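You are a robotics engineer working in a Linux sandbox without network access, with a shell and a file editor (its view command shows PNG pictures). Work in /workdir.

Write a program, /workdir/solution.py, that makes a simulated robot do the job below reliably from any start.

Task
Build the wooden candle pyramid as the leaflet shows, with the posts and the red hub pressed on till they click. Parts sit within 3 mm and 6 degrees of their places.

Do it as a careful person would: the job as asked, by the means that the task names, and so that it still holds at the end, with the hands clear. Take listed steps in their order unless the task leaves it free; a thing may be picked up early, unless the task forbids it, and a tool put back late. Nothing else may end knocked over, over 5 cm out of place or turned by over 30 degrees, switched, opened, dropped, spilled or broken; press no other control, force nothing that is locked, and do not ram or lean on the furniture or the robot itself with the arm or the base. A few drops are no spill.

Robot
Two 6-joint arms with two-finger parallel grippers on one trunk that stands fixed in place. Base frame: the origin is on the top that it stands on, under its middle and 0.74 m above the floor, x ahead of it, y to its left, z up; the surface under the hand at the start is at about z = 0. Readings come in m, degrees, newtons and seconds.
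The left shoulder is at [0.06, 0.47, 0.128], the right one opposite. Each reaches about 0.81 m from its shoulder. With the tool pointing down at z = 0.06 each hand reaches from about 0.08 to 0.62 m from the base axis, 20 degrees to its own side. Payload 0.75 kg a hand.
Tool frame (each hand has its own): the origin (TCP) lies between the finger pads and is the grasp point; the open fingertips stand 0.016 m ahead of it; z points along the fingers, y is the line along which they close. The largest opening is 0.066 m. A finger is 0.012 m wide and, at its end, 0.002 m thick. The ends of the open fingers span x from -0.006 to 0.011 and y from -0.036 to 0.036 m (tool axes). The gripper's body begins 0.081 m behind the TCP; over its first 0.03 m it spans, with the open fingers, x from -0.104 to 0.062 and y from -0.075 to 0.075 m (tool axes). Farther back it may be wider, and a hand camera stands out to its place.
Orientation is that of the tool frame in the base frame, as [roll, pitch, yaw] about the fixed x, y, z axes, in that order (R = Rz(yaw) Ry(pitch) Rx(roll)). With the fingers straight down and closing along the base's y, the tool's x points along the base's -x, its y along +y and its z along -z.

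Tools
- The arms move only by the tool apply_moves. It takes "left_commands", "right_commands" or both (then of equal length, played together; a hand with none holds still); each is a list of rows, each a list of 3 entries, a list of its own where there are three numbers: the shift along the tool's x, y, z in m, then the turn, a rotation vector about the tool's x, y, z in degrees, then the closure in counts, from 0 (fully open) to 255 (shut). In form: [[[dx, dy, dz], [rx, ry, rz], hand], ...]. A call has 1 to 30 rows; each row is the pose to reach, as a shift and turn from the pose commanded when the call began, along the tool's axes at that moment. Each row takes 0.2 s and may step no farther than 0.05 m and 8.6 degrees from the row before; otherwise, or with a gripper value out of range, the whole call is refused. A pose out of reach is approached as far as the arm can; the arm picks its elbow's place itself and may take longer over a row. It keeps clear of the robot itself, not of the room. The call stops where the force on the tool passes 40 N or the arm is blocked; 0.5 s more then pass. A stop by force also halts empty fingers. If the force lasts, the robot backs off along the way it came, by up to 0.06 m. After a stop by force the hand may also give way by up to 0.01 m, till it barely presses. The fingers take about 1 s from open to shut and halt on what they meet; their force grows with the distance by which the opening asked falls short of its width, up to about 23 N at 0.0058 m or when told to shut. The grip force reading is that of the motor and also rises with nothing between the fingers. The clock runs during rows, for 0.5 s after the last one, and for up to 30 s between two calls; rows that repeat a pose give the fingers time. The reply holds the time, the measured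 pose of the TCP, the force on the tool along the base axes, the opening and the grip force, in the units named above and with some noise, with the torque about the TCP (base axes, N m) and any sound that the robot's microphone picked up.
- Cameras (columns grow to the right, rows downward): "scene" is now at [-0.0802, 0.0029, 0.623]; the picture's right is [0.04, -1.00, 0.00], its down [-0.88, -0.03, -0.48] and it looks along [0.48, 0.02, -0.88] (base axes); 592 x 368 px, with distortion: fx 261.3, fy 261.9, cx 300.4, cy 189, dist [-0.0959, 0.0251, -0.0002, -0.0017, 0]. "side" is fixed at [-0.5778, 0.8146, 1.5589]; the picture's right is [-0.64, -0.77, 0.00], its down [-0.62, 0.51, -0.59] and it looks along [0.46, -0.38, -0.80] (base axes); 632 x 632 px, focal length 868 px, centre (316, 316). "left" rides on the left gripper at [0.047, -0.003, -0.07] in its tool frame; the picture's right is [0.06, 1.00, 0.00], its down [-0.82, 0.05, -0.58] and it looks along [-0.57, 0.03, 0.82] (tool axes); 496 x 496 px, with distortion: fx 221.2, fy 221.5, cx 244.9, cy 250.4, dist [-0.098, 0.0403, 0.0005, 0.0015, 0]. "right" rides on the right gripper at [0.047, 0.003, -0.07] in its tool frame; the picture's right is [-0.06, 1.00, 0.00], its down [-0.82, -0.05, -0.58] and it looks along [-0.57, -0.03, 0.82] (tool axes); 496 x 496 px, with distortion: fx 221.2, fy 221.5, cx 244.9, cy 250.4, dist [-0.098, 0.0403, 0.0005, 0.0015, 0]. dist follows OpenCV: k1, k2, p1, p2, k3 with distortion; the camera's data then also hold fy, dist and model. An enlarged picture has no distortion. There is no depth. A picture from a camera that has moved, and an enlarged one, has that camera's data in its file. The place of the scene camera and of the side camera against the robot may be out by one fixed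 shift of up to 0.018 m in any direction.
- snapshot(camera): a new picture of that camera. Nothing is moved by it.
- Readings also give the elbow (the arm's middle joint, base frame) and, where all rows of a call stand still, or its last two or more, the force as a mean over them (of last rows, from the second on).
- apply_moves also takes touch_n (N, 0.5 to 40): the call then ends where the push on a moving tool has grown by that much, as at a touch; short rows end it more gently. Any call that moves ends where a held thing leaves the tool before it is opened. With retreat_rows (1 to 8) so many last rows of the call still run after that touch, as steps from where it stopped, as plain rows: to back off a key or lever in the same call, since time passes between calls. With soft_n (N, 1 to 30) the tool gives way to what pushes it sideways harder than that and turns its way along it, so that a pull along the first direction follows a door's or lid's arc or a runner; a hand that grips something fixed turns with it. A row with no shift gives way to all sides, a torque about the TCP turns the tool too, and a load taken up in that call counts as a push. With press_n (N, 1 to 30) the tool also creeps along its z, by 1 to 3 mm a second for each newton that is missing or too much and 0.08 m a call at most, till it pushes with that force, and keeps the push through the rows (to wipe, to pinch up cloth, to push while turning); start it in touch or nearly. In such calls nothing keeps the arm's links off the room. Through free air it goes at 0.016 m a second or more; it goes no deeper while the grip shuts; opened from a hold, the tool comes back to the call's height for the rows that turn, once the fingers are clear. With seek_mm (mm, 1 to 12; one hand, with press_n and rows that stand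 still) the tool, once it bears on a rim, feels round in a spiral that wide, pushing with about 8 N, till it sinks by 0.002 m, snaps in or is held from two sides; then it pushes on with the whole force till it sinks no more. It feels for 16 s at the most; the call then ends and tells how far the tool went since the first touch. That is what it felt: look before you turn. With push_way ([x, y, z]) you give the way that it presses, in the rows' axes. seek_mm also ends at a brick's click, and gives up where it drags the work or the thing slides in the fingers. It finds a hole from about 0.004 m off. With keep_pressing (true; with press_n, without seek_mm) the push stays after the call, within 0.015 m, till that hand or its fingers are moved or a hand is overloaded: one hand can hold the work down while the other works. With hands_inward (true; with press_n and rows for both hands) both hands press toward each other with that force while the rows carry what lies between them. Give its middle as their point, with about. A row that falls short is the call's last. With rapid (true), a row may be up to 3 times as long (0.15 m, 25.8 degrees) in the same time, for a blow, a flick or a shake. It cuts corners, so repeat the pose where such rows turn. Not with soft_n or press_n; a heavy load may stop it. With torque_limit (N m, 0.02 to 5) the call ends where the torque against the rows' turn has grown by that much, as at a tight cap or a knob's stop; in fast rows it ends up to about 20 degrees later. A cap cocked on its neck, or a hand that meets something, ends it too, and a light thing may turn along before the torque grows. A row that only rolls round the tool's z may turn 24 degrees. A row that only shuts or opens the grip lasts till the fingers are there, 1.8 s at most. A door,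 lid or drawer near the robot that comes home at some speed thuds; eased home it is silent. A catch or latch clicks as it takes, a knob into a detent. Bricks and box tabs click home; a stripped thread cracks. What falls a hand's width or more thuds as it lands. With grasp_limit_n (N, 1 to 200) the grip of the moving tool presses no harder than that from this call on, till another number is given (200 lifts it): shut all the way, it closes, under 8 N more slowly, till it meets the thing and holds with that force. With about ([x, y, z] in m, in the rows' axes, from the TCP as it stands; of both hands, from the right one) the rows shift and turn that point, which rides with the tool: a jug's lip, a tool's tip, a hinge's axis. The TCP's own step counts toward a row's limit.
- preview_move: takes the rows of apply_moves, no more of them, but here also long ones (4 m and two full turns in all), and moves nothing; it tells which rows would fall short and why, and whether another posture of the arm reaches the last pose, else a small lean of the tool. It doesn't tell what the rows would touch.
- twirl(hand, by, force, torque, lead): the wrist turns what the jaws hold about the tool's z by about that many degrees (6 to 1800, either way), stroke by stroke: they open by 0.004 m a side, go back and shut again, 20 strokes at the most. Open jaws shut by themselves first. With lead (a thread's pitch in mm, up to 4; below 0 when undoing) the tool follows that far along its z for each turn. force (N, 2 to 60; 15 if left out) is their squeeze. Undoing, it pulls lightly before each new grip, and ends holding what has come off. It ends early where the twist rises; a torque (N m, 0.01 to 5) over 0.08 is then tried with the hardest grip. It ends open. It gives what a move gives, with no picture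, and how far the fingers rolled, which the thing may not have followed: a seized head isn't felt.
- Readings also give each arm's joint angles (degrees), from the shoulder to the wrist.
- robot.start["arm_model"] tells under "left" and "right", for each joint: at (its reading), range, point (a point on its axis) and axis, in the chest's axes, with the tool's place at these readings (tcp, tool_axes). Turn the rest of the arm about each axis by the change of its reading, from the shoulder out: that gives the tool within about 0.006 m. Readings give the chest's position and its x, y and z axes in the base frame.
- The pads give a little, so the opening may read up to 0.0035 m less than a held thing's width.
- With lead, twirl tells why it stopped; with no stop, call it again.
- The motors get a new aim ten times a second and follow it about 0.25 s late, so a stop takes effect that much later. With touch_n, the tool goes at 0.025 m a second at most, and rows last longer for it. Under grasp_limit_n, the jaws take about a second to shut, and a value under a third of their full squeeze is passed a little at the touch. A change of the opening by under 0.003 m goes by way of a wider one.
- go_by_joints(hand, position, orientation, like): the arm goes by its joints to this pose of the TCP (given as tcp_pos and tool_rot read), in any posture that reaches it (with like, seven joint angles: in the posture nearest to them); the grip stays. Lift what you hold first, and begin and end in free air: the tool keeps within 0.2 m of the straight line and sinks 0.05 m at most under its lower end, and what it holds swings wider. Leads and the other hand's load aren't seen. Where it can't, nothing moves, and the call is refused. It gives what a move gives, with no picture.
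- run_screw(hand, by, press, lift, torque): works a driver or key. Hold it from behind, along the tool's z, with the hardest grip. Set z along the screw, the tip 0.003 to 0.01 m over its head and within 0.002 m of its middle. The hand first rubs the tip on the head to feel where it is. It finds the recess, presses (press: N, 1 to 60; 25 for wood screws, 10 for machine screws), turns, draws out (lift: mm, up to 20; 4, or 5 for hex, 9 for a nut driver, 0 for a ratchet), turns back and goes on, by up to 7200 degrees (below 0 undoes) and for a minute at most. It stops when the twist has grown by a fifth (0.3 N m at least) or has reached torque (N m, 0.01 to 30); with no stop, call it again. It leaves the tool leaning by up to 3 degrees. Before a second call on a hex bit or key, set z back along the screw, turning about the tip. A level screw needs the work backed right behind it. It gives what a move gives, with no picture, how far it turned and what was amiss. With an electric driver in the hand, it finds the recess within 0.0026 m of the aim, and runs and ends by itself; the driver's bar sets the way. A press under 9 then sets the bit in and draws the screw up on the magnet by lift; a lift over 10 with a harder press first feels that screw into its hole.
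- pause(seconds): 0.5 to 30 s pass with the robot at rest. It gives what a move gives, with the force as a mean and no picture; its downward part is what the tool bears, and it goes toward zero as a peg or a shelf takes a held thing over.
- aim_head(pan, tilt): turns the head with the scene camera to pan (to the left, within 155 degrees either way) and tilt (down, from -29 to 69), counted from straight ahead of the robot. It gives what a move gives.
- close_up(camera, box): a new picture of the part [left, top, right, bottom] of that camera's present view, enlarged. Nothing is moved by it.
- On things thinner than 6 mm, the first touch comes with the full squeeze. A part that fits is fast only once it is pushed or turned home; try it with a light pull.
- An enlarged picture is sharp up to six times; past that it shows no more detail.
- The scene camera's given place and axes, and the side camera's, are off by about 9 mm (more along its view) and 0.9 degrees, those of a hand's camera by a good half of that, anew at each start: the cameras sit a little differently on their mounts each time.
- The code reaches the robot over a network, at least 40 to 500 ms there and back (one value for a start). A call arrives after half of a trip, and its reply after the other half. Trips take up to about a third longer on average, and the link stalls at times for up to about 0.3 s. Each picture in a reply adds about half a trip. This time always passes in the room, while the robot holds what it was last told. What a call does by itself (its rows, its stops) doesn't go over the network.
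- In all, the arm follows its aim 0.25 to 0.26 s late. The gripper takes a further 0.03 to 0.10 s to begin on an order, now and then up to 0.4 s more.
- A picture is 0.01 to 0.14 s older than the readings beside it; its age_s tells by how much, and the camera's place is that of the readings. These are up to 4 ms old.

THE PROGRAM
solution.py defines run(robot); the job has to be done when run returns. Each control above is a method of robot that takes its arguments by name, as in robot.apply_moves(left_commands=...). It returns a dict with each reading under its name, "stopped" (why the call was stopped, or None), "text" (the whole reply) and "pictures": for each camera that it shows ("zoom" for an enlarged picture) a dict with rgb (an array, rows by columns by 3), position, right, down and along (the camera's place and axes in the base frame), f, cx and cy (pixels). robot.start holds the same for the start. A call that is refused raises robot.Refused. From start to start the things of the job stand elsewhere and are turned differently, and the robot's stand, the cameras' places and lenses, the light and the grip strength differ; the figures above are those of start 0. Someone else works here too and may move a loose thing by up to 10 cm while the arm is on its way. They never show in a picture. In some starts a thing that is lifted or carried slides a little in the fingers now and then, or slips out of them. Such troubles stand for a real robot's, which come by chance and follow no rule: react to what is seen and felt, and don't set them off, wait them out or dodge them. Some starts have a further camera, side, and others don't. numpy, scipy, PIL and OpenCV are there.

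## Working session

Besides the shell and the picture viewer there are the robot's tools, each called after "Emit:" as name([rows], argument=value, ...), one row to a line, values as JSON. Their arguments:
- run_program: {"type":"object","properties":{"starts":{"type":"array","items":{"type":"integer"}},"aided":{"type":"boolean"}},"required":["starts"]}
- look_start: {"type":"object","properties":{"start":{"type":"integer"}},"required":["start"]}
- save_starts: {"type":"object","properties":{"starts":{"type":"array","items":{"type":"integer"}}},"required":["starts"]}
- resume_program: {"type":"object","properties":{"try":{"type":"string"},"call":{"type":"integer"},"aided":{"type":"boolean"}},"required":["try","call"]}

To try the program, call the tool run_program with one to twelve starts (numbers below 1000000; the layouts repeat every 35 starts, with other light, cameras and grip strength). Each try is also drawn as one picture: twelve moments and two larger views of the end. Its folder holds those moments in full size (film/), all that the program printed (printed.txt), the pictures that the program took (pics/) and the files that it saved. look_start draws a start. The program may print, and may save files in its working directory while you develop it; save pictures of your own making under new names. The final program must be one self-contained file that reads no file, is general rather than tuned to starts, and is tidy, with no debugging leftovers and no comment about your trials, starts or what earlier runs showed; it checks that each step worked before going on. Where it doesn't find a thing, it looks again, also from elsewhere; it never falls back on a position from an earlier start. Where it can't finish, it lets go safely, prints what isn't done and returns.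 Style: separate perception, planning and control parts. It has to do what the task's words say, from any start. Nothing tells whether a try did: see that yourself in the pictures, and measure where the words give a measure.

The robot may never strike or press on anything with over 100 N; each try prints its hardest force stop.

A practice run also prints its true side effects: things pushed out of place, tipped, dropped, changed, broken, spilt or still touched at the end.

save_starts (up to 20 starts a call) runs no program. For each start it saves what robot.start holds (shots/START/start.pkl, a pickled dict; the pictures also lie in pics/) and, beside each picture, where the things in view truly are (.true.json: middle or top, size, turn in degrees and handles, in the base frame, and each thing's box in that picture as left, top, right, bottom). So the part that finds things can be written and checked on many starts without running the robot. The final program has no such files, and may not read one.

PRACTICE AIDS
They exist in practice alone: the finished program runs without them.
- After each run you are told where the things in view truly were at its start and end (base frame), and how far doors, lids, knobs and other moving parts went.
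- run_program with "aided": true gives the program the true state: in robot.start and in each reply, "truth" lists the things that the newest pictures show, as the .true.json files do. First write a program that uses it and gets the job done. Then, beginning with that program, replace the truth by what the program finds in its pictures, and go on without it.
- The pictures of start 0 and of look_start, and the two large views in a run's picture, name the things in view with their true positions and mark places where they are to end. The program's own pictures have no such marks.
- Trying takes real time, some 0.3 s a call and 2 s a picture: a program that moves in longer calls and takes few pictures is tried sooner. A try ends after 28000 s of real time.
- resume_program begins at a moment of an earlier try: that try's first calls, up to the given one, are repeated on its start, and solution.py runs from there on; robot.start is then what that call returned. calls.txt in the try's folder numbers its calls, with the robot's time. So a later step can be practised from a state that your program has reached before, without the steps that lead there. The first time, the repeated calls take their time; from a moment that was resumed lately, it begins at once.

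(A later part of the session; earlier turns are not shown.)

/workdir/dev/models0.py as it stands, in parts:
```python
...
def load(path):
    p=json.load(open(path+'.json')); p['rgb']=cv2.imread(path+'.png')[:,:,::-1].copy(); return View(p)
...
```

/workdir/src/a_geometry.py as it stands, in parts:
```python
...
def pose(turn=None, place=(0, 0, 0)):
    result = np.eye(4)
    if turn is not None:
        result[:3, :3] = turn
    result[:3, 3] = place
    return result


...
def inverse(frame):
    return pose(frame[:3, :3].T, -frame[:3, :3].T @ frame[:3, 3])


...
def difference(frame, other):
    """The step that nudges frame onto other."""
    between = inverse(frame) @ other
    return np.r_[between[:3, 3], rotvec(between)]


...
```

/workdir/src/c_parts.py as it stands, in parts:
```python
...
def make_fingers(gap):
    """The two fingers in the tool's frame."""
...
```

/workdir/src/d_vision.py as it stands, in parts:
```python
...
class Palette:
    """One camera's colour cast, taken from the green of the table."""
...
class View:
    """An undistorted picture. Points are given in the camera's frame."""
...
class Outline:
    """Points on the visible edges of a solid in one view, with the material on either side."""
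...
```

```bash
cd /workdir; cat src/c_parts.py src/d_vision.py
```

```text
# ======================================================================================
# The kit. Each part's origin lies in the face on which it rests once it is fitted.
# ======================================================================================

PLATE_TOP, WASHER_TOP, CUP_FLOOR, DISC_TOP, POST_SHOULDER, BAR_TOP, HUB_TOP = 16, 19, 19, 8, 105, 12, 16
POST_SPAN, CUP_SPAN, PEG_RING, SLOT_RING = 74, 82, 34, 21
PEG_BEARINGS = (-90, 30, 150)
BLADE_TWIST = 28.5


def make_base():
    solid = Solid().turned([(103, 0), (104.8, 1.3), (104.8, 8.4), (103.5, 10.2), (101.6, 10.3, RED),
                            (102.15, 11), (100.6, 12.1, WOOD), (100.3, 14.8), (99.2, 16),
                            (13.75, 16, BRASS), (13.75, 19), (2.93, 19), (2.93, 30), (1.95, 31), (0, 31)], WOOD)
    for side in (-1, 1):
        solid.turned([(3.95, 16), (3.95, 27), (2.75, 28.2), (0, 28.2)], WOOD, (side * POST_SPAN, 0))
        solid.turned([(13.2, 16), (16.8, 18.15), (8.9, 18.3), (8.9, 29.2), (0, 29.2)], BRASS, (0, side * CUP_SPAN))
    return solid.box((-10, 10), (-5.5, 5.5), (16, 16.1), BRASS, shift(52.1, -65.9) @ spin(25))


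def make_turntable():
    solid = Solid().turned([(0, 0), (49.4, 0), (50, 0.6), (50, 3.1, RED), (50.3, 4), (50, 4.95, WHITE), (50, 7.1),
                            (49.4, 8), (10.3, 8, WOOD), (10.3, 12), (6, 20.5), (7, 26), (7, 78), (3, 86.1, STEEL),
                            (2.95, 150.6), (1.6, 152), (0, 152)], WHITE)
    for angle in PEG_BEARINGS:
        solid.turned([(2.4, 8), (2.4, 14.8), (1.7, 15.8), (0, 15.8)], BRASS, heading(angle)[:2] * PEG_RING)
    return solid


def make_snowman():
    return Solid().turned([(0, 0), (10.3, 0), (11.5, 2.9), (11.5, 14.5), (10.75, 19), (9.6, 22), (7.1, 24.6, RED),
                           (7.85, 26.2), (6.85, 28.1), (6.2, 28.1, WHITE), (7.85, 31.5), (7.8, 34.5), (7, 37.5),
                           (5.9, 39, BLACK), (9, 39), (9, 40.5), (5.75, 40.5), (6.1, 50), (0, 50)], WHITE)


def make_post():
    return Solid().turned([(0, 0), (11, 0), (11, 14), (6.5, 19), (8.95, 24), (9, 28, RED), (9.75, 29), (9, 30, WOOD),
                           (9.05, 33.5), (6.5, 50), (6.5, 74), (8.95, 82), (8.95, 87, RED), (9.75, 88),
                           (8.95, 89, WOOD), (8.95, 105), (3.95, 105), (3.95, 119.8), (2.85, 121), (0, 121)], WOOD)


def make_candle():
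    return Solid().turned([(0, 0), (6.35, 0), (7, 0.9), (7, 47), (2, 55), (0, 55)], RED)


def make_crossbar():
    solid = Solid().box((-90, 90), (-11, 11), (0, 12), RED)
    for x, radius in ((-POST_SPAN, 4.4), (0, 3.7), (POST_SPAN, 4.4)):
        solid.turned([(radius, 12.02), (0, 12.02)], HOLE, (x, 0))
    return solid


def make_hub():
    solid = Solid().turned([(0, 0), (30, 0), (30, 16), (7.4, 16, BRASS), (7.4, 31.7), (3, 35), (4.5, 39),
                            (1.1, 44), (0, 44)], RED)
    for angle in range(0, 360, 60):
        solid.box((17.55, 24.45), (-2.45, 2.45), (15.95, 16.02), HOLE, spin(angle))
    return solid


def make_vane():
    solid = Solid().box((-5.9, 36), (-4.3, 4.3), (0, 10.2), WOOD).box((-3.1, 3.1), (-2.1, 2.1), (-12, 0), WOOD)
    blade = shift(z=5) @ pose(rot(X * BLADE_TWIST))
    edge = [(28.2, 9), (78, 20.5), (83, 19.8), (95, 13), (96.7, 9.7)]
    solid.slab(edge + [(x, -y) for x, y in edge], -1.2, 1.2, WOOD, blade)
    middle = np.array([74.5, 0])
    for angle in range(0, 360, 72):
        rim = [middle + heading(angle + turn)[:2] * r for turn, r in ((-36, 3.85), (0, 9.3), (36, 3.85))]
        solid.slab([middle] + rim, 1.2, 1.25, RED, blade)
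    return solid


def make_fingers(gap):
    """The two fingers in the tool's frame."""
    solid = Solid()
    tip = [(x, y, 16) for x in (-3, 7) for y in (0, 1.7)]
    root = [(-19.6, 4.6, -30), (-19.6, 22.4, -30), (16, 5.5, -30), (16, 22.4, -30)]
    knuckle = list(itertools.product((-29, 21), (5, 42), (-31, -81)))
    for side in (-1, 1):
        for corners in (tip + root, knuckle):
            solid.block((np.array(corners) + Y * gap / 2) * (1, side, 1), GRIPPER)
    return solid


# ======================================================================================
# Perception: pictures, and fitting a solid's outline to them
# ======================================================================================

def ramp(value, width):
    return 0.5 + 0.5 * np.tanh(value / (2 * width))


class Palette:
    """One camera's colour cast, taken from the green of the table."""

    def __init__(self, rgb):
        self.cast = np.array([-0.17, -0.2], np.float32)
        for _ in range(3):
            red, blue, light = self.tones(rgb[::3, ::3])
            green = (red < 0.09) & (np.abs(blue) < 0.14) & (light > 3.8)
            if green.mean() > 0.03:
                self.cast += [np.median(red[green]), np.median(blue[green])]

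    def tones(self, rgb):
        logs = np.log(rgb.astype(np.float32) + 6)
        return logs[..., 0] - logs[..., 1] - self.cast[0], logs[..., 2] - logs[..., 1] - self.cast[1], logs.max(-1)

    def likeness(self, rgb):
        """For each material, how much each pixel looks like it (0 to 1)."""
        red, blue, light = self.tones(cv2.GaussianBlur(rgb, (0, 0), 0.6))
        glare = ramp(light - 5.5, 0.02)
        grey = ramp(red - 0.1, 0.02) * ramp(0.38 - red, 0.03) * ramp(blue + 0.07, 0.03)
        dark = ramp(4.1 - light, 0.1)
        looks = np.empty((10,) + red.shape, np.float32)
        looks[TABLE] = ramp(0.12 - red, 0.02) * ramp(blue + 0.25, 0.04) * (1 - glare)
        looks[WOOD] = (ramp(red - 0.23 + 0.15 * glare, 0.03) * ramp(0.72 - red, 0.04)
                       * ramp(0.02 - blue, 0.03) * ramp(blue + 0.62, 0.05))
        looks[RED] = ramp(red - 0.63, 0.05) * ramp(blue + 0.25, 0.05)
        looks[WHITE] = np.maximum(grey, glare * ramp(blue + 0.07, 0.03)) * ramp(light - 4.2, 0.1)
        looks[BLACK] = looks[GRIPPER] = ramp(4.35 - light, 0.1) * ramp(0.5 - red, 0.05) * ramp(red - 0.07, 0.03)
        looks[BRASS] = ramp(red - 0.05, 0.05) * ramp(-0.5 - blue + 0.3 * glare, 0.06)
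        looks[STEEL] = ramp(red - 0.04, 0.03) * ramp(0.4 - red, 0.03) * ramp(blue + 0.15, 0.04)
        looks[HOLE] = np.maximum(dark, 0.4 * looks[RED])
        looks[BROWN] = ramp(red - 0.36, 0.03) * ramp(0.72 - red, 0.04) * ramp(blue + 0.16, 0.03)
        return looks


class View:
    """An undistorted picture. Points are given in the camera's frame."""

    def __init__(self, picture, palette):
        self.focal, self.centre = picture['f'], np.array([picture['cx'], picture['cy']])
        self.rgb = picture['rgb']
        if 'dist' in picture:
            lens = np.array([[self.focal, 0, self.centre[0]], [0, picture['fy'], self.centre[1]], [0, 0, 1]])
            plain = np.array([[self.focal, 0, self.centre[0]], [0, self.focal, self.centre[1]], [0, 0, 1]])
            self.rgb = cv2.undistort(self.rgb, lens, np.array(picture['dist']), None, plain)
        self.size = np.array(self.rgb.shape[1::-1])
        self.colour = cv2.cvtColor(self.rgb.astype(np.float32) / 255, cv2.COLOR_RGB2Lab)
        self.looks = palette.likeness(self.rgb)

    def project(self, points):
        return points[..., :2] / np.maximum(points[..., 2:], 1e-3) * self.focal + self.centre

    def rays(self, pixels):
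        return unit(np.c_[(pixels - self.centre) / self.focal, np.ones(len(pixels))])

    def holds(self, pixels, margin=3):
        return ((pixels >= margin) & (pixels < self.size - 1 - margin)).all(-1)

    def like(self, material, pixels):
        column, row = np.moveaxis(np.clip(np.rint(pixels), 0, self.size - 1).astype(int), -1, 0)
        return self.looks[material, row, column]


def cast_all(bodies, rays):
    """Distance, material, normal and index of the first of the (solid, frame) pairs on each ray."""
    count = len(rays)
    far, material, normal, which = np.full(count, np.inf), np.full(count, TABLE), np.zeros((count, 3)), np.full(count, -1)
    for index, (solid, frame) in enumerate(bodies):
        middle, radius = solid.bounds()
        middle = carry(frame, middle)
        near = np.flatnonzero(middle @ middle - np.maximum(rays @ middle, 0) ** 2 < radius ** 2)
        if len(near):
            reach, stuff, facing = solid.cast(inverse(frame)[:3, 3], rays[near] @ frame[:3, :3])
            first = reach < far[near]
            near = near[first]
            far[near], material[near], normal[near], which[near] = reach[first], stuff[first], facing[first], index
    return far, material, normal, which


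class Outline:
    """Points on the visible edges of a solid in one view, with the material on either side."""

    def __init__(self, view, solid, frame, others=(), count=260):
        self.view = view
        eye = inverse(frame)[:3, 3]
        scale = norm(carry(frame, solid.bounds()[0])) / view.focal
        points, tangents = solid.contours(eye, max(2.5 * scale, solid.bounds()[1] / 45))
        keep = view.holds(view.project(carry(frame, points)))
        points, tangents = points[keep], tangents[keep]
        keep = solid.cast(eye, unit(points - eye))[0] > np.linalg.norm(points - eye, axis=1) - 0.6
        points, tangents = points[keep], tangents[keep]
        seen = carry(frame, points)
        pixels = view.project(seen)
        along = unit(view.project(carry(frame, points + 0.1 * tangents)) - pixels)
        normals = np.c_[-along[:, 1], along[:, 0]]
        bodies = [(solid, frame), *others]
        back, front = (cast_all(bodies, view.rays(pixels + side * normals)) for side in (-0.8, 0.8))
        distance = np.linalg.norm(seen, axis=1)
        hidden = np.zeros(len(points), bool)
        for side in (-3, 3) if len(others) else ():
            far, material = cast_all(others, view.rays(pixels + side * normals))[:2]
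            hidden |= (far < distance - 1.5) | ((material == GRIPPER) & (far < distance + 12))
        with np.errstate(invalid='ignore'):
            step = np.abs(back[0] - front[0]) > 5
        shows = (back[1] != front[1]) | step | ((back[2] * front[2]).sum(1) < 0.45)
        keep = np.flatnonzero(shows & ~hidden & ((back[3] == 0) | (front[3] == 0)))
        keep = keep[np.linspace(0, len(keep) - 1, min(count, len(keep))).astype(int)]
        self.points, self.pixels, self.normals = points[keep], pixels[keep], normals[keep]
        self.sides = np.c_[back[1][keep], front[1][keep]]
        self.own = np.c_[back[3][keep] == 0, front[3][keep] == 0]
        self.plain = self.sides[:, 0] == self.sides[:, 1]
        self.frame, self.scale = frame, scale

    def search(self, reach, choices=4):
        """Finds the likeliest picture edges across each point."""
        view, steps = self.view, np.arange(-reach - 3, reach + 4)
        line = self.pixels[:, None] + self.normals[:, None] * steps[:, None]
        along = np.c_[self.normals[:, 1], -self.normals[:, 0]][:, None]
        colour = sum(cv2.remap(view.colour, (line + along * aside).astype(np.float32), None, cv2.INTER_LINEAR,
                               borderMode=cv2.BORDER_REPLICATE) for aside in (-1.5, 0, 1.5)) / 3
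        slope = np.linalg.norm((colour[:, 2:] - colour[:, :-2]) * (0.6, 1, 1), axis=2)
        before, peak, after = slope[:, 1:-3], slope[:, 2:-2], slope[:, 3:-1]
        offset = steps[3:-3] + np.clip(0.5 * (before - after) / np.minimum(before - 2 * peak + after, -1e-6), -0.5, 0.5)
        score = ((peak >= before) & (peak > after) & (peak > 1.2)) * peak / (peak + 4)
        length = 2 * reach + 1
        for side, starts in enumerate(((0, 1, 2), (4, 5, 6))):
            mine, theirs = (view.like(self.sides[:, k, None], line) for k in (side, 1 - side))
            near = np.max([mine[:, k:k + length] for k in starts], axis=0)
            alien = 1 - np.min([theirs[:, k:k + length] for k in starts], axis=0)
            score = score * np.where(self.own[:, side, None], 0.1 + 0.9 * near, 0.15 + 0.85 * np.maximum(near, 0.6 * alien))
        lighter = colour[:, 5:-1, 0] - colour[:, 1:-5, 0]
        gloomy = np.isin(self.sides, (HOLE, BLACK, GRIPPER)).astype(int)
        score = score * np.where(lighter * (gloomy[:, :1] - gloomy[:, 1:]) < 0, 0.2, 1)
        score = score * np.where(self.plain, 0.5, 1)[:, None]
        best = np.argsort(-score / (1 + (offset / reach) ** 2), axis=1)[:, :choices]
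        self.offsets, self.scores = np.take_along_axis(offset, best, 1), np.take_along_axis(score, best, 1)
        return self

    def misses(self, frame, blur):
        """Each point's distance from its best edge, that edge's score, and how a step moves the point."""
        seen = carry(frame, self.points)
        gaps = self.offsets - ((self.view.project(seen) - self.pixels) * self.normals).sum(1)[:, None]
        best = (self.scores / (1 + (gaps / blur) ** 2)).argmax(1)[:, None]
        gain = self.view.focal / seen[:, 2:]
        push = (gain * np.c_[self.normals, -(self.normals * seen[:, :2]).sum(1) / seen[:, 2]]) @ frame[:3, :3]
        return (np.take_along_axis(gaps, best, 1)[:, 0], np.take_along_axis(self.scores, best, 1)[:, 0],
                np.c_[push, np.radians(np.cross(self.points, push))])

    def scan(self, offsets, width):
        """How well the colours on both sides of the outline agree with each shift (camera frame)."""
        use = np.flatnonzero(~self.plain)
        use = use[::max(1, len(use) // 70)]
        if len(use) < 6:
            return np.zeros(len(offsets))
        pixels = self.view.project(carry(self.frame, self.points[use]) + offsets[:, None])
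        agree = 1
        for side, sign in enumerate((-1, 1)):
            probe = pixels + sign * width * self.normals[use]
            mine, theirs = (self.view.like(self.sides[use, k], probe) for k in (side, 1 - side))
            agree = agree * np.where(self.own[use, side], mine, np.maximum(mine, 0.6 * (1 - theirs)))
        return (agree * self.view.holds(pixels)).mean(1)


class Fit:
    """A solid's frame in the camera, refined on its edges from a start and a Gaussian prior."""

    ROUNDS = ((12, (8, 5, 3)), (6, (3, 2, 1.5)), (3, (1.2, 0.9, 0.9)))

    def __init__(self, views, solid, prior, spread, others=(), start=None, rounds=ROUNDS):
        self.frame = prior if start is None else start
        self.support, self.count, self.information = 0.0, 0, np.zeros((6, 6))
        stiffness = np.linalg.inv(spread)
        for reach, blurs in rounds:
            outlines = [Outline(view, solid, self.frame, others) for view in views]
            self.outlines = outlines = [line.search(reach) for line in outlines if len(line.points) >= 8]
            if not outlines:
                self.support = 0.0
                return
            for blur in blurs:
                gap, score, slopes = map(np.concatenate, zip(*(line.misses(self.frame, blur) for line in outlines)))
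                weight = score / (1 + (gap / blur) ** 2) ** 2 / blur ** 2
                self.information = slopes.T @ (slopes * weight[:, None])
                pull = slopes.T @ (weight * gap) + stiffness @ difference(self.frame, prior)
                self.frame = nudge(self.frame, np.linalg.solve(self.information + stiffness, pull))
        worth = np.where(np.concatenate([line.plain for line in outlines]), 0.3, 1)
        found = np.minimum(score / worth.clip(0.5) / 0.35, 1) / (1 + (gap / 1.3) ** 4)
        self.support, self.count = float(found @ worth / worth.sum()), float(worth.sum())
        step = difference(prior, self.frame)
        self.surprise = float(np.sqrt(step @ stiffness @ step))
```

```bash
cd /workdir; cat dev/devlib.py solution.py
```

```text
import numpy as np, cv2, pickle, time
from scipy.spatial.transform import Rotation as Rot
def rpy(r): return Rot.from_euler('xyz', r, degrees=True).as_matrix()
def rv(v): return Rot.from_rotvec(v, degrees=True).as_matrix()
def torv(R): return Rot.from_matrix(R).as_rotvec(degrees=True)
def down(yaw=0, pitch=0, roll=0):
    """yaw 0: camera on the robot's side looking to +x. pitch>0: fingers lean the way the camera looks"""
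    return rv([0,0,yaw]) @ rpy([180,0,180]) @ rv([0,-pitch,0]) @ rv([roll,0,0])
class Bot:
    def __init__(s, robot):
        s.r=robot; s.last=robot.start; s.log=[]; s.n=0
        s.cmd={h:s.pose(h) for h in ('left','right')}
        s.grip={'left':0,'right':0}
    def call(s,name,**k):
        r=getattr(s.r,name)(**k); s.n+=1
        if 'left_tcp_pos' in r: s.last=r
        s.log.append((s.n,name,k,{a:b for a,b in r.items() if a!='pictures'}, {c:{a:b for a,b in p.items() if a!='rgb'} for c,p in r.get('pictures',{}).items()}, dict(s.cmd), s.last if 0 else {a:b for a,b in s.last.items() if a not in('pictures','text')}))
        return r
    def pose(s,h): return np.array(s.last[h+'_tcp_pos']), rpy(s.last[h+'_tool_rot'])
    def move(s,h,p=None,R=None,grip=None,step=0.03,astep=7,hold=0,**k):
        p0,R0=s.cmd[h]
        p=p0 if p is None else np.array(p,float); R=R0 if R is None else R
        if grip is not None: s.grip[h]=grip
        d=R0.T@(p-p0); w=torv(R0.T@R)
        n=int(max(1,np.ceil(np.linalg.norm(d)/step),np.ceil(np.linalg.norm(w)/astep)))
        if n+hold>30:
            s.move(h,p0+(p-p0)/2,R0@rv(w/2),step=step,astep=astep); return s.move(h,p,R,step=step,astep=astep,hold=hold,**k)
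        rows=[[list(d*min(i,n)/n),list(w*min(i,n)/n),int(s.grip[h])] for i in range(1,n+hold+1)]
        s.cmd[h]=(p,R)
        r=s.call('apply_moves',**{h+'_commands':rows},**k)
        if r['stopped']:
            print('STOPPED',r['stopped']); s.cmd[h]=s.pose(h)
        return r
    def show(s,h,tag=''):
        p,R=s.pose(h); pc,Rc=s.cmd[h]
        print(s.n,tag,h,'t',s.last['time'],'p',np.round(p*1000,1),'err',np.round((p-pc)*1000,1),np.round(torv(R@Rc.T),1),'F',s.last[h+'_ft_force'],'gap',s.last[h+'_finger_gap'],s.last[h+'_grip_force'])
    def snap(s,c): return s.call('snapshot',camera=c)['pictures'][c]
    def zoom(s,c,box): return s.call('close_up',camera=c,box=[int(b) for b in box])['pictures']['zoom']
    def zoom_at(s,c,u,v,w):
        W,H=(592,368) if c=='scene' else (632,632) if c=='side' else (496,496)
        h=w*H/W
        l=min(max(u-w/2,0),W-w); t=min(max(v-h/2,0),H-h)
        return s.zoom(c,[l,t,l+w,t+h])
    def save(s): pickle.dump(s.log,open('log.pkl','wb'))
def project(cam,P):
    P=np.atleast_2d(P)-cam['position']
    x=P@cam['right']/(P@cam['along']); y=P@cam['down']/(P@cam['along'])
    if 'dist' in cam:
        k1,k2,p1,p2,k3=cam['dist']; r2=x*x+y*y; g=1+k1*r2+k2*r2*r2
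        x,y=x*g+2*p1*x*y+p2*(r2+2*x*x), y*g+p1*(r2+2*y*y)+2*p2*x*y
    return np.stack([cam['cx']+cam['f']*x,cam['cy']+cam.get('fy',cam['f'])*y],1)
def look_pose(target,dist,yaw,elev):
    """tool pose whose camera looks at target from that distance; elev: degrees below horizontal"""
    R=down(yaw,55-elev)
    al=R@np.array([-0.57,0,0.82]); al/=np.linalg.norm(al)
    c=np.array(target)-al*dist
    return c-R@np.array([0.047,0,-0.07]),R
import sys; sys.path.insert(0,'/workdir/dev')
from devlib import *
def run(robot):
    b=Bot(robot); keep=[]; rng=np.random.default_rng(1)
    base=np.array([t for t in robot.start['truth'] if t['name']=='pyramid base'][0]['centre'])
    for h,s in (('left',1),('right',-1)):
        p=b.cmd[h][0].copy(); p[2]=0.24; b.move(h,p); b.move(h,[0.25,0.42*s,0.24],down())
    for h,s in (('left',1),('right',-1)):
        a0=np.degrees(np.arctan2(base[1]-0.47*s,base[0]-0.06))
        for g in (170,0):
            b.move(h,grip=g,hold=6); keep.append(('f',h,b.zoom(h,[135,140,355,360]),dict(b.last,pictures=0)))
        for i in range(22):
            yaw=a0+rng.uniform(-70,70); pitch=rng.uniform(0,45); R=down(yaw,pitch,rng.uniform(-10,10))
            d=rng.uniform(0.07,0.17); z=rng.uniform(0.17,0.24) if i%3==0 else rng.uniform(0.14,0.17)
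            el=np.radians(55-pitch+rng.uniform(8,22)); d=(z+0.06)/np.tan(el)-0.047*np.cos(np.radians(pitch))-0.07*np.sin(np.radians(pitch))
            p=base+[-d*np.cos(np.radians(yaw)),-d*np.sin(np.radians(yaw)),0]; p[2]=z
            if np.hypot(p[0],p[1])<0.2 or p[0]>0.45: continue
            p0,R0=b.cmd[h]
            if 'every row' not in robot.preview_move(**{h+'_commands':[[list(R0.T@(p-p0)),list(torv(R0.T@R)),0]]})['text']: continue
            b.move(h,p,R,hold=1)
            def shot(tag):
                c=b.snap(h); u,v=project(c,base)[0]
                keep.append((tag,h,b.zoom_at(h,u,v,min(496,0.3/np.linalg.norm(base-c['position'])*221)),dict(b.last,pictures=0),b.cmd[h]))
            shot('b')
            if i%4==1:
                for d in ([0.01,0,0],[0,0.01,0],[-0.01,0,0],[0,-0.01,0],[0,0,0.01],[0,0,-0.01]):
                    b.move(h,b.cmd[h][0]+d); shot('s')
        p=b.cmd[h][0].copy(); p[2]=0.24; b.move(h,p); b.move(h,[0.25,0.42*s,0.24],down())
    pickle.dump((keep,robot.start),open('keep.pkl','wb'))
```

View /workdir/start0/pics/000_side.png

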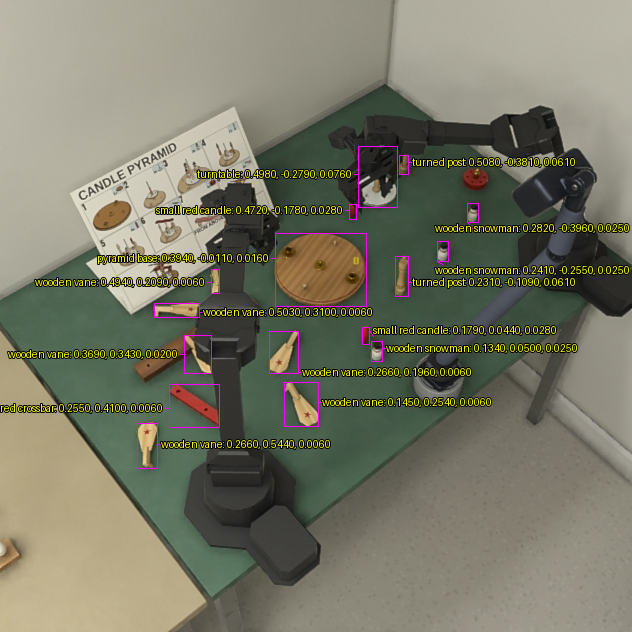

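View /workdir/start0/pics/000_scene.png

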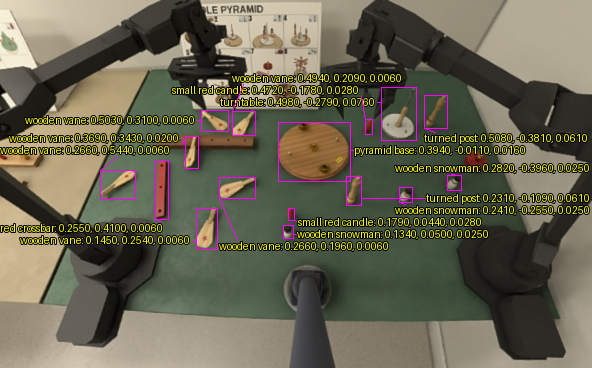

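```bash
cd /workdir; ls runs/008_start0 runs/008_start0/film; cat runs/008_start0/printed.txt | head; grep -n -i "block" runs/008_start*/calls.txt | head; head -30 runs/008_start0/calls.txt | cut -c1-200; cat dev/t8.py
```

```text
runs/008_start0:
calls.txt
film
film.png
keep.pkl
pics
printed.txt
solution.py

runs/008_start0/film:
00_0s.png
01_23s.png
02_35s.png
03_55s.png
04_72s.png
05_90s.png
06_103s.png
07_122s.png
08_146s.png
09_175s.png
10_198s.png
11_222s.png
STOPPED stopped in row 7 (right hand): the arm was blocked (upper arm on something outside); the commanded pose is now the measured one
1 0.9 s apply_moves
2 3.5 s apply_moves
3 4.6 s apply_moves
4 7.8 s apply_moves
5 10.6 s apply_moves
6 10.9 s close_up
7 13.9 s apply_moves
8 14.3 s close_up
9 14.8 s preview_move
10 17.8 s apply_moves
11 18.1 s snapshot
12 18.6 s close_up
13 19.1 s preview_move
14 22.7 s apply_moves
15 23.0 s snapshot
16 23.5 s close_up
17 24.8 s apply_moves
18 25.1 s snapshot
19 25.6 s close_up
20 26.8 s apply_moves
21 27.1 s snapshot
22 27.6 s close_up
23 28.8 s apply_moves
24 29.1 s snapshot
25 29.6 s close_up
26 30.8 s apply_moves
27 31.1 s snapshot
28 31.5 s close_up
29 32.7 s apply_moves
30 33.0 s snapshot
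exec(open('/workdir/dev/models0.py').read())
from scipy.optimize import least_squares
K=pickle.load(open('runs/007_start0/keep.pkl','rb'))
def mount(h):
    s=1 if h=='left' else -1
    return pose(np.c_[[.06*s,.998,0],[-.817,.0487*s,-.574],[-.573,.035*s,.819]],(47,-3*s,-70))
def ortho(T):
    u,_,vt=np.linalg.svd(T[:3,:3]); return pose(u@vt,T[:3,3])
x=dict(xa=5,xb=-4.5,yt=0.7,xi=-13,yi=4,xo=15,yo=22,xk=14,yk=4)
def segs(x,g):
    out=[]
    for s in(-1,1):
        f=lambda p:np.array([p[0],s*(p[1]+g/2),p[2]])
        A,A2,B=f((x['xa'],0,16)),f((x['xa'],x['yt'],16)),f((x['xb'],0,16))
        C=f((x['xi'],x['yi'],-30)); D=f((x['xo'],x['yo'],-30))
        out+=[(A,B,8),(B,C,30),(A2,A2+(D-A2)*.55,22)]
    return out
def pts(x,g):
    S=segs(x,g); P=np.vstack([a+np.outer((np.arange(n)+1)/(n+1),b-a) for a,b,n in S]); t=np.vstack([np.tile(unit(b-a),(n,1)) for a,b,n in S]); return P,t
obs=[]
for h in('left','right'):
    for c in(0,80,160,215):
        k=K[f'fz_{h}_{c}']; obs.append((h,View(k),k['gap']*1000))
T={h:inverse(ortho(mount(h))) for h in('left','right')}; T0=dict(T)
T['left']=pose(None,(-1.8,0,0))@T['left']@shift(1,0,2)
names=['xb','yt','xi','yi','xo','yo']
def step(obs,T,x,names,r,sig,T0):
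    hs=list(T); m=len(names); H=np.zeros((m+6*len(hs),)*2); g=np.zeros(len(H)); q=[]
    for h,v,gap in obs:
        P,t=pts(x,gap); uv=v.project(carry(T[h],P)); tt=unit(v.project(carry(T[h],P+t*.1))-uv); n=np.c_[-tt[:,1],tt[:,0]]
        e,w=match(v,uv,n,r,sig); w*=((uv>3)&(uv<492)).all(1); Jp=jac(v,T[h],P,n); J=np.zeros((len(P),len(H))); j=m+6*hs.index(h); J[:,j:j+6]=Jp
        for i,k in enumerate(names): J[:,i]=(Jp[:,:3]*(pts({**x,k:x[k]+.1},gap)[0]-P)).sum(1)/.1
        H+=J.T@(J*w[:,None]); g+=J.T@(w*e); q.append(np.median(np.abs(e)))
    W=np.diag([1/16]*3+[10]*3)
    for i,h in enumerate(hs):
        j=m+6*i; H[j:j+6,j:j+6]+=W; g[j:j+6]+=W@difference(T[h],T0[h])
    H[:m,:m]+=np.eye(m)*.05; d=np.linalg.solve(H,g)
    for i,k in enumerate(names): x[k]+=d[i]
    for i,h in enumerate(hs): T[h]=nudge(T[h],d[m+6*i:m+6*i+6])
    return np.round(q,2)
for r,sig in [(30,15)]*4+[(15,6)]*4+[(6,2)]*4+[(4,1)]*4: q=step(obs,T,x,names,r,sig,T0)
print(q,{k:round(v,2) for k,v in x.items()},[difference(T0[h],T[h]).round(2) for h in T])
ims=[]
for h,v,gap in obs[::2]:
    im=v.rgb[:,:,::-1].copy()
    for u in v.project(carry(T[h],pts(x,gap)[0])): cv2.circle(im,tuple(np.round(u).astype(int)),1,(255,255,0),-1)
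    ims.append(im[100:])
tile(ims,'pics/a.png',330)
D=[]
for i in range(20):
    s=pickle.load(open(f'shots/{i}/start.pkl','rb'))
    for h in('left','right'):
        v=View(s['pictures'][h]); Tt={h:T0[h]}; P,t=pts(x,66); uv=v.project(carry(T0[h],P)); tt=unit(v.project(carry(T0[h],P+t*.1))-uv); n=np.c_[-tt[:,1],tt[:,0]]
        for r,sig in [(20,10)]*4+[(10,4)]*3+[(4,1)]*4: q=step([(h,v,s[h+'_finger_gap']*1000)],Tt,x,[],r,sig,{h:T0[h]})
        D.append(np.r_[difference(T0[h],Tt[h]),q])
D=np.array(D); ok=D[:,6]<.5; print(ok.sum(),'mean',D[ok].mean(0).round(2),'sd',D[ok].std(0).round(2),'max',np.abs(D[ok]).max(0).round(1))
```

```bash
cd /workdir; export OMP_NUM_THREADS=1; cat runs/008_start*/printed.txt; python3 -c "
import pickle,numpy as np
for s in (0,5,8):
    keep,st=pickle.load(open(f'runs/008_start{s}/keep.pkl','rb'))
    print(s,len(keep))
    for k in keep:
        r=k[3]
        if k[1]=='right' and k[0]=='b': print(k[0],r['stopped'] and r['stopped'][:30],r['right_joint angles'],r['right_elbow'],r['right_tcp_pos'])
print(st['arm_model'])
"
```

```text
STOPPED stopped in row 7 (right hand): the arm was blocked (upper arm on something outside); the commanded pose is now the measured one
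STOPPED stopped in row 7 (right hand): the arm was blocked (upper arm on something outside); the commanded pose is now the measured one
STOPPED stopped in row 3 (right hand): the arm was blocked (upper arm on something outside); the commanded pose is now the measured one
STOPPED stopped in row 7 (right hand): the arm was blocked (upper arm on something outside); the commanded pose is now the measured one
STOPPED stopped in row 2 (right hand): the arm was blocked (upper arm on something outside); the commanded pose is now the measured one
0 71
b None [34.8, 8.9, 0.0, 97.6, 24.3, 65.8, -55.8] [0.1451, -0.4096, 0.4149] [0.3659, -0.1663, 0.1479]
b stopped in row 7 (right hand): [40.4, -25.9, 0.0, 136.5, 22.3, 42.8, -32.5] [0.0015, -0.5196, 0.4243] [0.2521, -0.2392, 0.1493]
b None [37.7, 41.0, 0.0, 37.5, 18.9, 102.0, -78.4] [0.2515, -0.3218, 0.3136] [0.4424, -0.0948, 0.1857]
b None [62.9, 23.6, 0.0, 72.9, -11.8, 68.2, 54.4] [0.1403, -0.3143, 0.3755] [0.3332, -0.0191, 0.1565]
b None [42.4, 1.7, 0.0, 108.1, 20.7, 43.6, -41.2] [0.1104, -0.4247, 0.4255] [0.3541, -0.1352, 0.1535]
b None [60.5, -2.6, 0.0, 108.5, -0.2, 50.4, 21.0] [0.0831, -0.4309, 0.4269] [0.2647, -0.1096, 0.1658]
b None [38.4, 18.0, 0.0, 83.7, 20.1, 70.5, -57.3] [0.1764, -0.3775, 0.3984] [0.3903, -0.1259, 0.1473]
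b None [71.5, -13.8, 0.0, 126.9, -21.4, 34.7, 47.6] [0.0557, -0.4827, 0.434] [0.2176, -0.1308, 0.1538]
b None [63.2, 34.2, 0.0, 51.3, -10.0, 90.3, 60.6] [0.1598, -0.2803, 0.3449] [0.3304, -0.0113, 0.17]
b None [59.8, 51.2, 0.0, 23.7, -9.6, 105.2, 68.2] [0.1963, -0.2375, 0.2696] [0.3695, -0.0025, 0.1506]
b None [58.7, 38.5, 0.0, 47.9, -5.5, 85.9, 67.7] [0.1826, -0.2708, 0.3247] [0.3671, -0.0018, 0.1474]
b None [72.6, 20.3, 0.0, 72.4, -13.6, 75.4, 72.4] [0.1086, -0.3178, 0.3887] [0.2535, -0.0053, 0.1849]
b None [61.2, 29.5, 0.0, 60.0, -7.0, 89.6, 36.9] [0.155, -0.2933, 0.3638] [0.3235, -0.0411, 0.164]
b None [61.9, -17.2, 0.0, 130.8, -4.7, 34.8, 18.6] [0.0428, -0.4978, 0.4323] [0.2319, -0.1676, 0.1422]
b None [77.6, 9.2, 0.0, 87.0, -17.7, 74.9, 65.8] [0.0821, -0.3669, 0.4139] [0.2113, -0.0557, 0.194]
5 81
b None [41.1, 8.7, 0.0, 97.9, 23.9, 65.5, -55.7] [0.1394, -0.4012, 0.4171] [0.3309, -0.136, 0.1468]
b stopped in row 7 (right hand): [46.1, -24.2, 0.0, 135.5, 22.2, 43.1, -33.7] [0.0118, -0.5195, 0.428] [0.2317, -0.2174, 0.1466]
b None [43.9, 40.7, 0.0, 38.5, 19.1, 101.6, -78.5] [0.2321, -0.3017, 0.3169] [0.3983, -0.056, 0.1838]
b None [69.2, 23.2, 0.0, 73.6, -11.5, 68.0, 54.3] [0.1228, -0.3089, 0.3813] [0.2803, 0.0066, 0.1558]
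b None [49.0, 1.7, 0.0, 108.3, 20.3, 43.9, -40.4] [0.1056, -0.4167, 0.4247] [0.3128, -0.1055, 0.1517]
b None [141.8, 23.1, 0.0, 72.3, -37.1, 113.4, 118.7] [-0.0753, -0.3637, 0.3819] [-0.1694, -0.1493, 0.2139]
b None [67.2, -4.3, 0.0, 109.7, -0.2, 49.9, 21.4] [0.0778, -0.4371, 0.4355] [0.2196, -0.0927, 0.1704]
b None [44.7, 18.2, 0.0, 83.9, 20.4, 70.5, -57.2] [0.1688, -0.3644, 0.3938] [0.3492, -0.0916, 0.1451]
b None [46.0, 36.6, 0.0, 35.5, 11.2, 99.3, -80.8] [0.2167, -0.3069, 0.3318] [0.4081, -0.0545, 0.232]
b None [78.0, -14.1, 0.0, 127.1, -21.0, 35.0, 47.5] [0.0557, -0.4824, 0.4347] [0.1772, -0.1172, 0.1534]
b None [69.7, 34.4, 0.0, 51.1, -9.8, 90.4, 60.6] [0.1334, -0.2658, 0.3422] [0.2768, 0.0168, 0.1691]
b None [66.3, 50.8, 0.0, 24.4, -9.4, 104.9, 68.5] [0.1695, -0.224, 0.2716] [0.314, 0.0293, 0.1506]
b None [65.2, 38.4, 0.0, 48.3, -5.2, 85.8, 67.6] [0.158, -0.2586, 0.3269] [0.311, 0.0294, 0.1459]
b None [79.0, 19.7, 0.0, 73.2, -13.4, 75.3, 72.6] [0.0907, -0.3151, 0.3874] [0.1989, 0.0104, 0.1843]
b None [67.6, 28.9, 0.0, 61.0, -6.8, 89.1, 37.1] [0.1354, -0.2905, 0.3617] [0.2724, -0.0161, 0.1638]
b None [69.0, -17.4, 0.0, 130.7, -5.2, 35.5, 19.4] [0.048, -0.5005, 0.4321] [0.1938, -0.1505, 0.143]
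8 81
b None [41.1, 8.6, 0.0, 98.3, 24.1, 65.5, -55.8] [0.1389, -0.3997, 0.4173] [0.3291, -0.1365, 0.1458]
b stopped in row 7 (right hand): [46.6, -23.9, 0.0, 135.0, 22.5, 43.4, -34.1] [0.0147, -0.5172, 0.4242] [0.2294, -0.2141, 0.1478]
b None [43.7, 40.5, 0.0, 38.4, 19.2, 101.5, -78.3] [0.2337, -0.3064, 0.3197] [0.3997, -0.0569, 0.1856]
b None [68.9, 23.3, 0.0, 73.2, -11.2, 68.2, 53.9] [0.1217, -0.3098, 0.3801] [0.2825, 0.0066, 0.1568]
b None [49.1, 1.9, 0.0, 107.9, 20.5, 44.0, -40.4] [0.1059, -0.4171, 0.426] [0.3136, -0.1033, 0.1535]
b None [141.6, 23.2, 0.0, 72.3, -37.2, 113.1, 118.5] [-0.0744, -0.3628, 0.3811] [-0.1681, -0.1473, 0.2134]
b None [67.7, -3.7, 0.0, 108.4, -0.9, 50.6, 22.6] [0.0762, -0.4328, 0.4316] [0.2187, -0.0881, 0.1734]
b None [44.7, 18.1, 0.0, 84.0, 20.5, 70.4, -57.1] [0.165, -0.3646, 0.3936] [0.3488, -0.0911, 0.1459]
b None [45.8, 35.8, 0.0, 36.5, 11.3, 98.7, -81.0] [0.2164, -0.3102, 0.3366] [0.4088, -0.056, 0.2339]
b None [78.1, -14.2, 0.0, 127.4, -21.3, 35.1, 48.1] [0.0582, -0.4859, 0.4344] [0.1768, -0.1186, 0.1527]
b None [69.5, 34.5, 0.0, 50.9, -9.9, 90.6, 60.7] [0.1394, -0.2605, 0.3405] [0.2785, 0.0161, 0.1694]
b None [66.1, 51.2, 0.0, 23.8, -9.5, 105.0, 68.7] [0.1706, -0.2222, 0.2726] [0.3162, 0.0296, 0.1503]
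b None [64.9, 39.1, 0.0, 47.2, -5.3, 86.3, 67.8] [0.161, -0.2583, 0.3235] [0.3145, 0.0298, 0.1455]
b None [78.6, 19.6, 0.0, 73.3, -13.3, 74.8, 72.4] [0.089, -0.3157, 0.3907] [0.2023, 0.0108, 0.1856]
b None [67.4, 29.4, 0.0, 59.8, -6.7, 89.7, 37.2] [0.1366, -0.286, 0.3594] [0.2745, -0.0146, 0.1657]
b None [68.8, -17.0, 0.0, 130.7, -5.3, 34.7, 19.7] [0.0478, -0.5008, 0.43] [0.1959, -0.1486, 0.1421]
{'left': {'at': [52.46, 18.59, 0.0, 67.99, 0.01, 94.36, 52.19], 'range': [[-175.0, 175.0], [-104.0, 70.0], [0.0, 0.0], [2.0, 178.0], [-175.0, 175.0], [-105.0, 126.0], [-175.0, 175.0]], 'point': [[0.06, 0.47, -0.048], [0.06, 0.47, 0.0], [0.06, 0.47, 0.0], [0.1527, 0.3494, 0.2654], [0.2743, 0.1911, 0.2773], [0.3351, 0.1119, 0.2832], [0.334, 0.1133, 0.1785]], 'axis': [[0.0, 0.0, -1.0], [0.793, 0.6093, 0.0], [0.0, 0.0, 0.0], [0.793, 0.6093, 0.0], [-0.6082, 0.7916, -0.0595], [0.793, 0.6092, -0.0001], [0.0102, -0.013, 0.9999]], 'slides': [False, False, False, False, False, False, False], 'tcp': [0.3332, 0.1145, 0.0835], 'tool_axes': [[-0.9999, 0.0039, 0.0094], [0.004, 0.9999, 0.013], [-0.0094, 0.013, -0.9999]]}, 'right': {'at': [50.57, 8.31, 0.0, 76.71, 0.0, 95.9, 50.26], 'range': [[-175.0, 175.0], [-104.0, 70.0], [0.0, 0.0], [2.0, 178.0], [-175.0, 175.0], [-105.0, 126.0], [-175.0, 175.0]], 'point': [[0.06, -0.47, -0.048], [0.06, -0.47, 0.0], [0.06, -0.47, 0.0], [0.125, -0.391, 0.2883], [0.2515, -0.2371, 0.3056], [0.3148, -0.1602, 0.3143], [0.3137, -0.1615, 0.2096]], 'axis': [[0.0, 0.0, 1.0], [-0.7724, 0.6351, 0.0], [0.0, 0.0, 0.0], [-0.7724, 0.6351, 0.0], [0.6327, 0.7695, 0.0868], [-0.7724, 0.6351, 0.0001], [-0.0103, -0.0124, -0.9999]], 'slides': [False, False, False, False, False, False, False], 'tcp': [0.3128, -0.1626, 0.1146], 'tool_axes': [[-0.9999, -0.0045, 0.0095], [-0.0046, 0.9999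, -0.0123], [-0.0095, -0.0124, -0.9999]]}}
```

View /workdir/runs/008_start5/film.png

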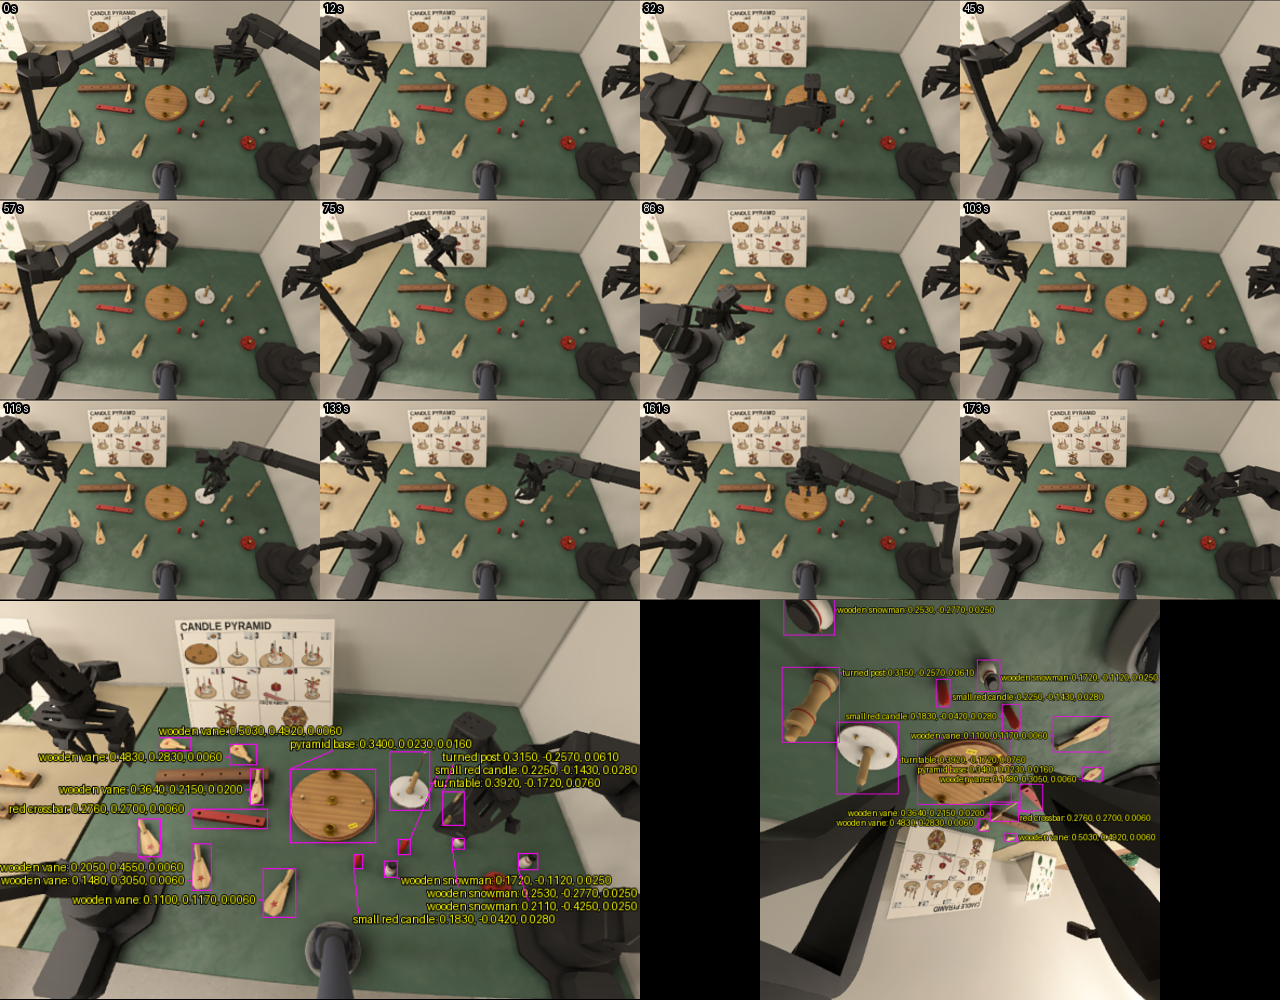

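```bash
cd /workdir; export OMP_NUM_THREADS=1
cat > dev/lib.py <<'E'
import glob, pickle, time, sys, os, json
for _f in sorted(glob.glob('/workdir/src/*.py')):
    exec(compile(open(_f).read(), _f, 'exec'))
np.set_printoptions(precision=2, suppress=True, linewidth=200)
def tile(ims, path, size=330, cols=4):
    out=[]
    for im in ims:
        s=size/max(im.shape[:2]); im=cv2.resize(im,None,fx=s,fy=s,interpolation=cv2.INTER_AREA if s<1 else cv2.INTER_CUBIC)
        c=np.zeros((size,size,3),np.uint8); c[:min(size,im.shape[0]),:min(size,im.shape[1])]=im[:size,:size]; out.append(c)
    cols=min(cols,len(out))
    while len(out)%cols: out.append(out[0]*0)
    cv2.imwrite(path,np.vstack([np.hstack(out[i:i+cols]) for i in range(0,len(out),cols)])[:,:,::-1])
def draw(view, bodies, im=None, colour=(0,255,255), others=(), text=None):
    im=view.rgb.copy() if im is None else im
    for solid,frame in bodies:
        o=Outline(view,solid,frame,others,count=600)
        for p in o.pixels: cv2.circle(im,tuple(np.round(p*16).astype(int)),10,colour,-1,cv2.LINE_AA,4)
    if text: cv2.putText(im,text,(4,18),0,0.6,(255,255,0),2)
    return im
def cam_of(p): 
    u,_,vt=np.linalg.svd(np.c_[p['right'],p['down'],p['along']]); return pose(u@vt,np.array(p['position'])*1000)
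def tool_of(r,h): return pose(Rotation.from_euler('xyz',r[h+'_tool_rot'],degrees=True).as_matrix(),np.array(r[h+'_tcp_pos'])*1000)
E
cat > dev/u1.py <<'E'
exec(open('/workdir/dev/lib.py').read())
ims=[]; out={}
for s in (0,5,8):
    keep,st=pickle.load(open(f'runs/008_start{s}/keep.pkl','rb'))
    for h in ('left','right'):
        pal=Palette(st['pictures'][h]['rgb'])
        ks=[k for k in keep if k[0]=='f' and k[1]==h]
        T0=inverse(cam_of(ks[0][2]))@tool_of(ks[0][3],h); T=T0; S=np.diag([25.,25,25,.4,.4,.4])
        for k in ks:
            t=time.time(); v=View(k[2],pal); F=make_fingers(k[3][h+'_finger_gap']*1000)
            f=Fit([v],F,T,S,rounds=((40,(25,15,10)),(20,(10,6,4)),)+Fit.ROUNDS[1:]); T=f.frame; S=np.linalg.inv(np.linalg.inv(S)+f.information*0.02)
            print(s,h,difference(T0,T),np.sqrt(np.diag(S)),round(f.support,2),f.count,round(time.time()-t,2))
            ims.append(draw(v,[(F,T)]))
print(T0, st['pictures']['left'].keys(), keep[0][2].keys())
tile(ims,'pics/a.png',400)
E
rm -f pics/a.png; python3 dev/u1.py
```

```text
0 left [-0.36 -1.75  1.28  0.31 -0.25  0.64] [0.63 0.24 1.57 0.47 0.53 0.53] 0.69 162.0 0.29
0 left [-0.63 -1.71  1.93  0.27 -0.22  0.48] [0.26 0.19 0.68 0.4  0.48 0.39] 0.87 88.5 0.14
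0 right [ 4.85  0.62 -6.53 -0.25  0.24 -0.48] [0.61 0.26 1.54 0.51 0.53 0.53] 0.69 158.5 0.1
0 right [ 5.36  0.58 -7.83 -0.29  0.29 -0.37] [0.24 0.21 0.62 0.41 0.49 0.42] 0.95 60.099999999999994 0.08
5 left [-0.26  1.37  2.    0.19 -0.14  0.06] [1.28 0.73 3.38 0.61 0.62 0.62] 0.06 161.29999999999998 0.11
5 left [-0.21  1.31  1.84  0.21 -0.14  0.08] [1.13 0.69 3.07 0.6  0.62 0.61] 0.02 95.3 0.12
5 right [-1.69  4.71  1.71 -0.22 -0.4   0.11] [1.37 1.21 2.66 0.62 0.59 0.63] 0.14 161.3 0.1
5 right [ 2.06  6.63 -4.33 -0.48 -0.41 -0.37] [0.33 0.3  0.74 0.5  0.56 0.46] 0.85 70.6 0.1
8 left [ 4.31  1.85 -3.12  0.33 -0.18  0.55] [0.49 0.26 1.25 0.48 0.5  0.5 ] 0.64 162.0 0.09
8 left [ 4.95  1.83 -4.68  0.29 -0.1   0.45] [0.23 0.19 0.6  0.39 0.45 0.38] 0.94 67.0 0.09
8 right [-1.39  5.58 -3.68  0.09 -0.02 -1.15] [0.87 0.35 1.95 0.53 0.57 0.58] 0.44 159.2 0.11
8 right [ 0.29  5.97 -7.62 -0.01  0.08 -0.1 ] [0.3  0.25 0.68 0.45 0.51 0.46] 0.89 63.0 0.08
[[-0.06  1.    0.   -1.15]
 [-0.82 -0.05 -0.58 -1.82]
 [-0.57 -0.03  0.82 84.76]
 [ 0.    0.    0.    1.  ]] dict_keys(['position', 'right', 'down', 'along', 'f', 'cx', 'cy', 'fy', 'dist', 'model', 'age_s', 'rgb']) dict_keys(['position', 'right', 'down', 'along', 'f', 'cx', 'cy', 'age_s', 'rgb'])
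```

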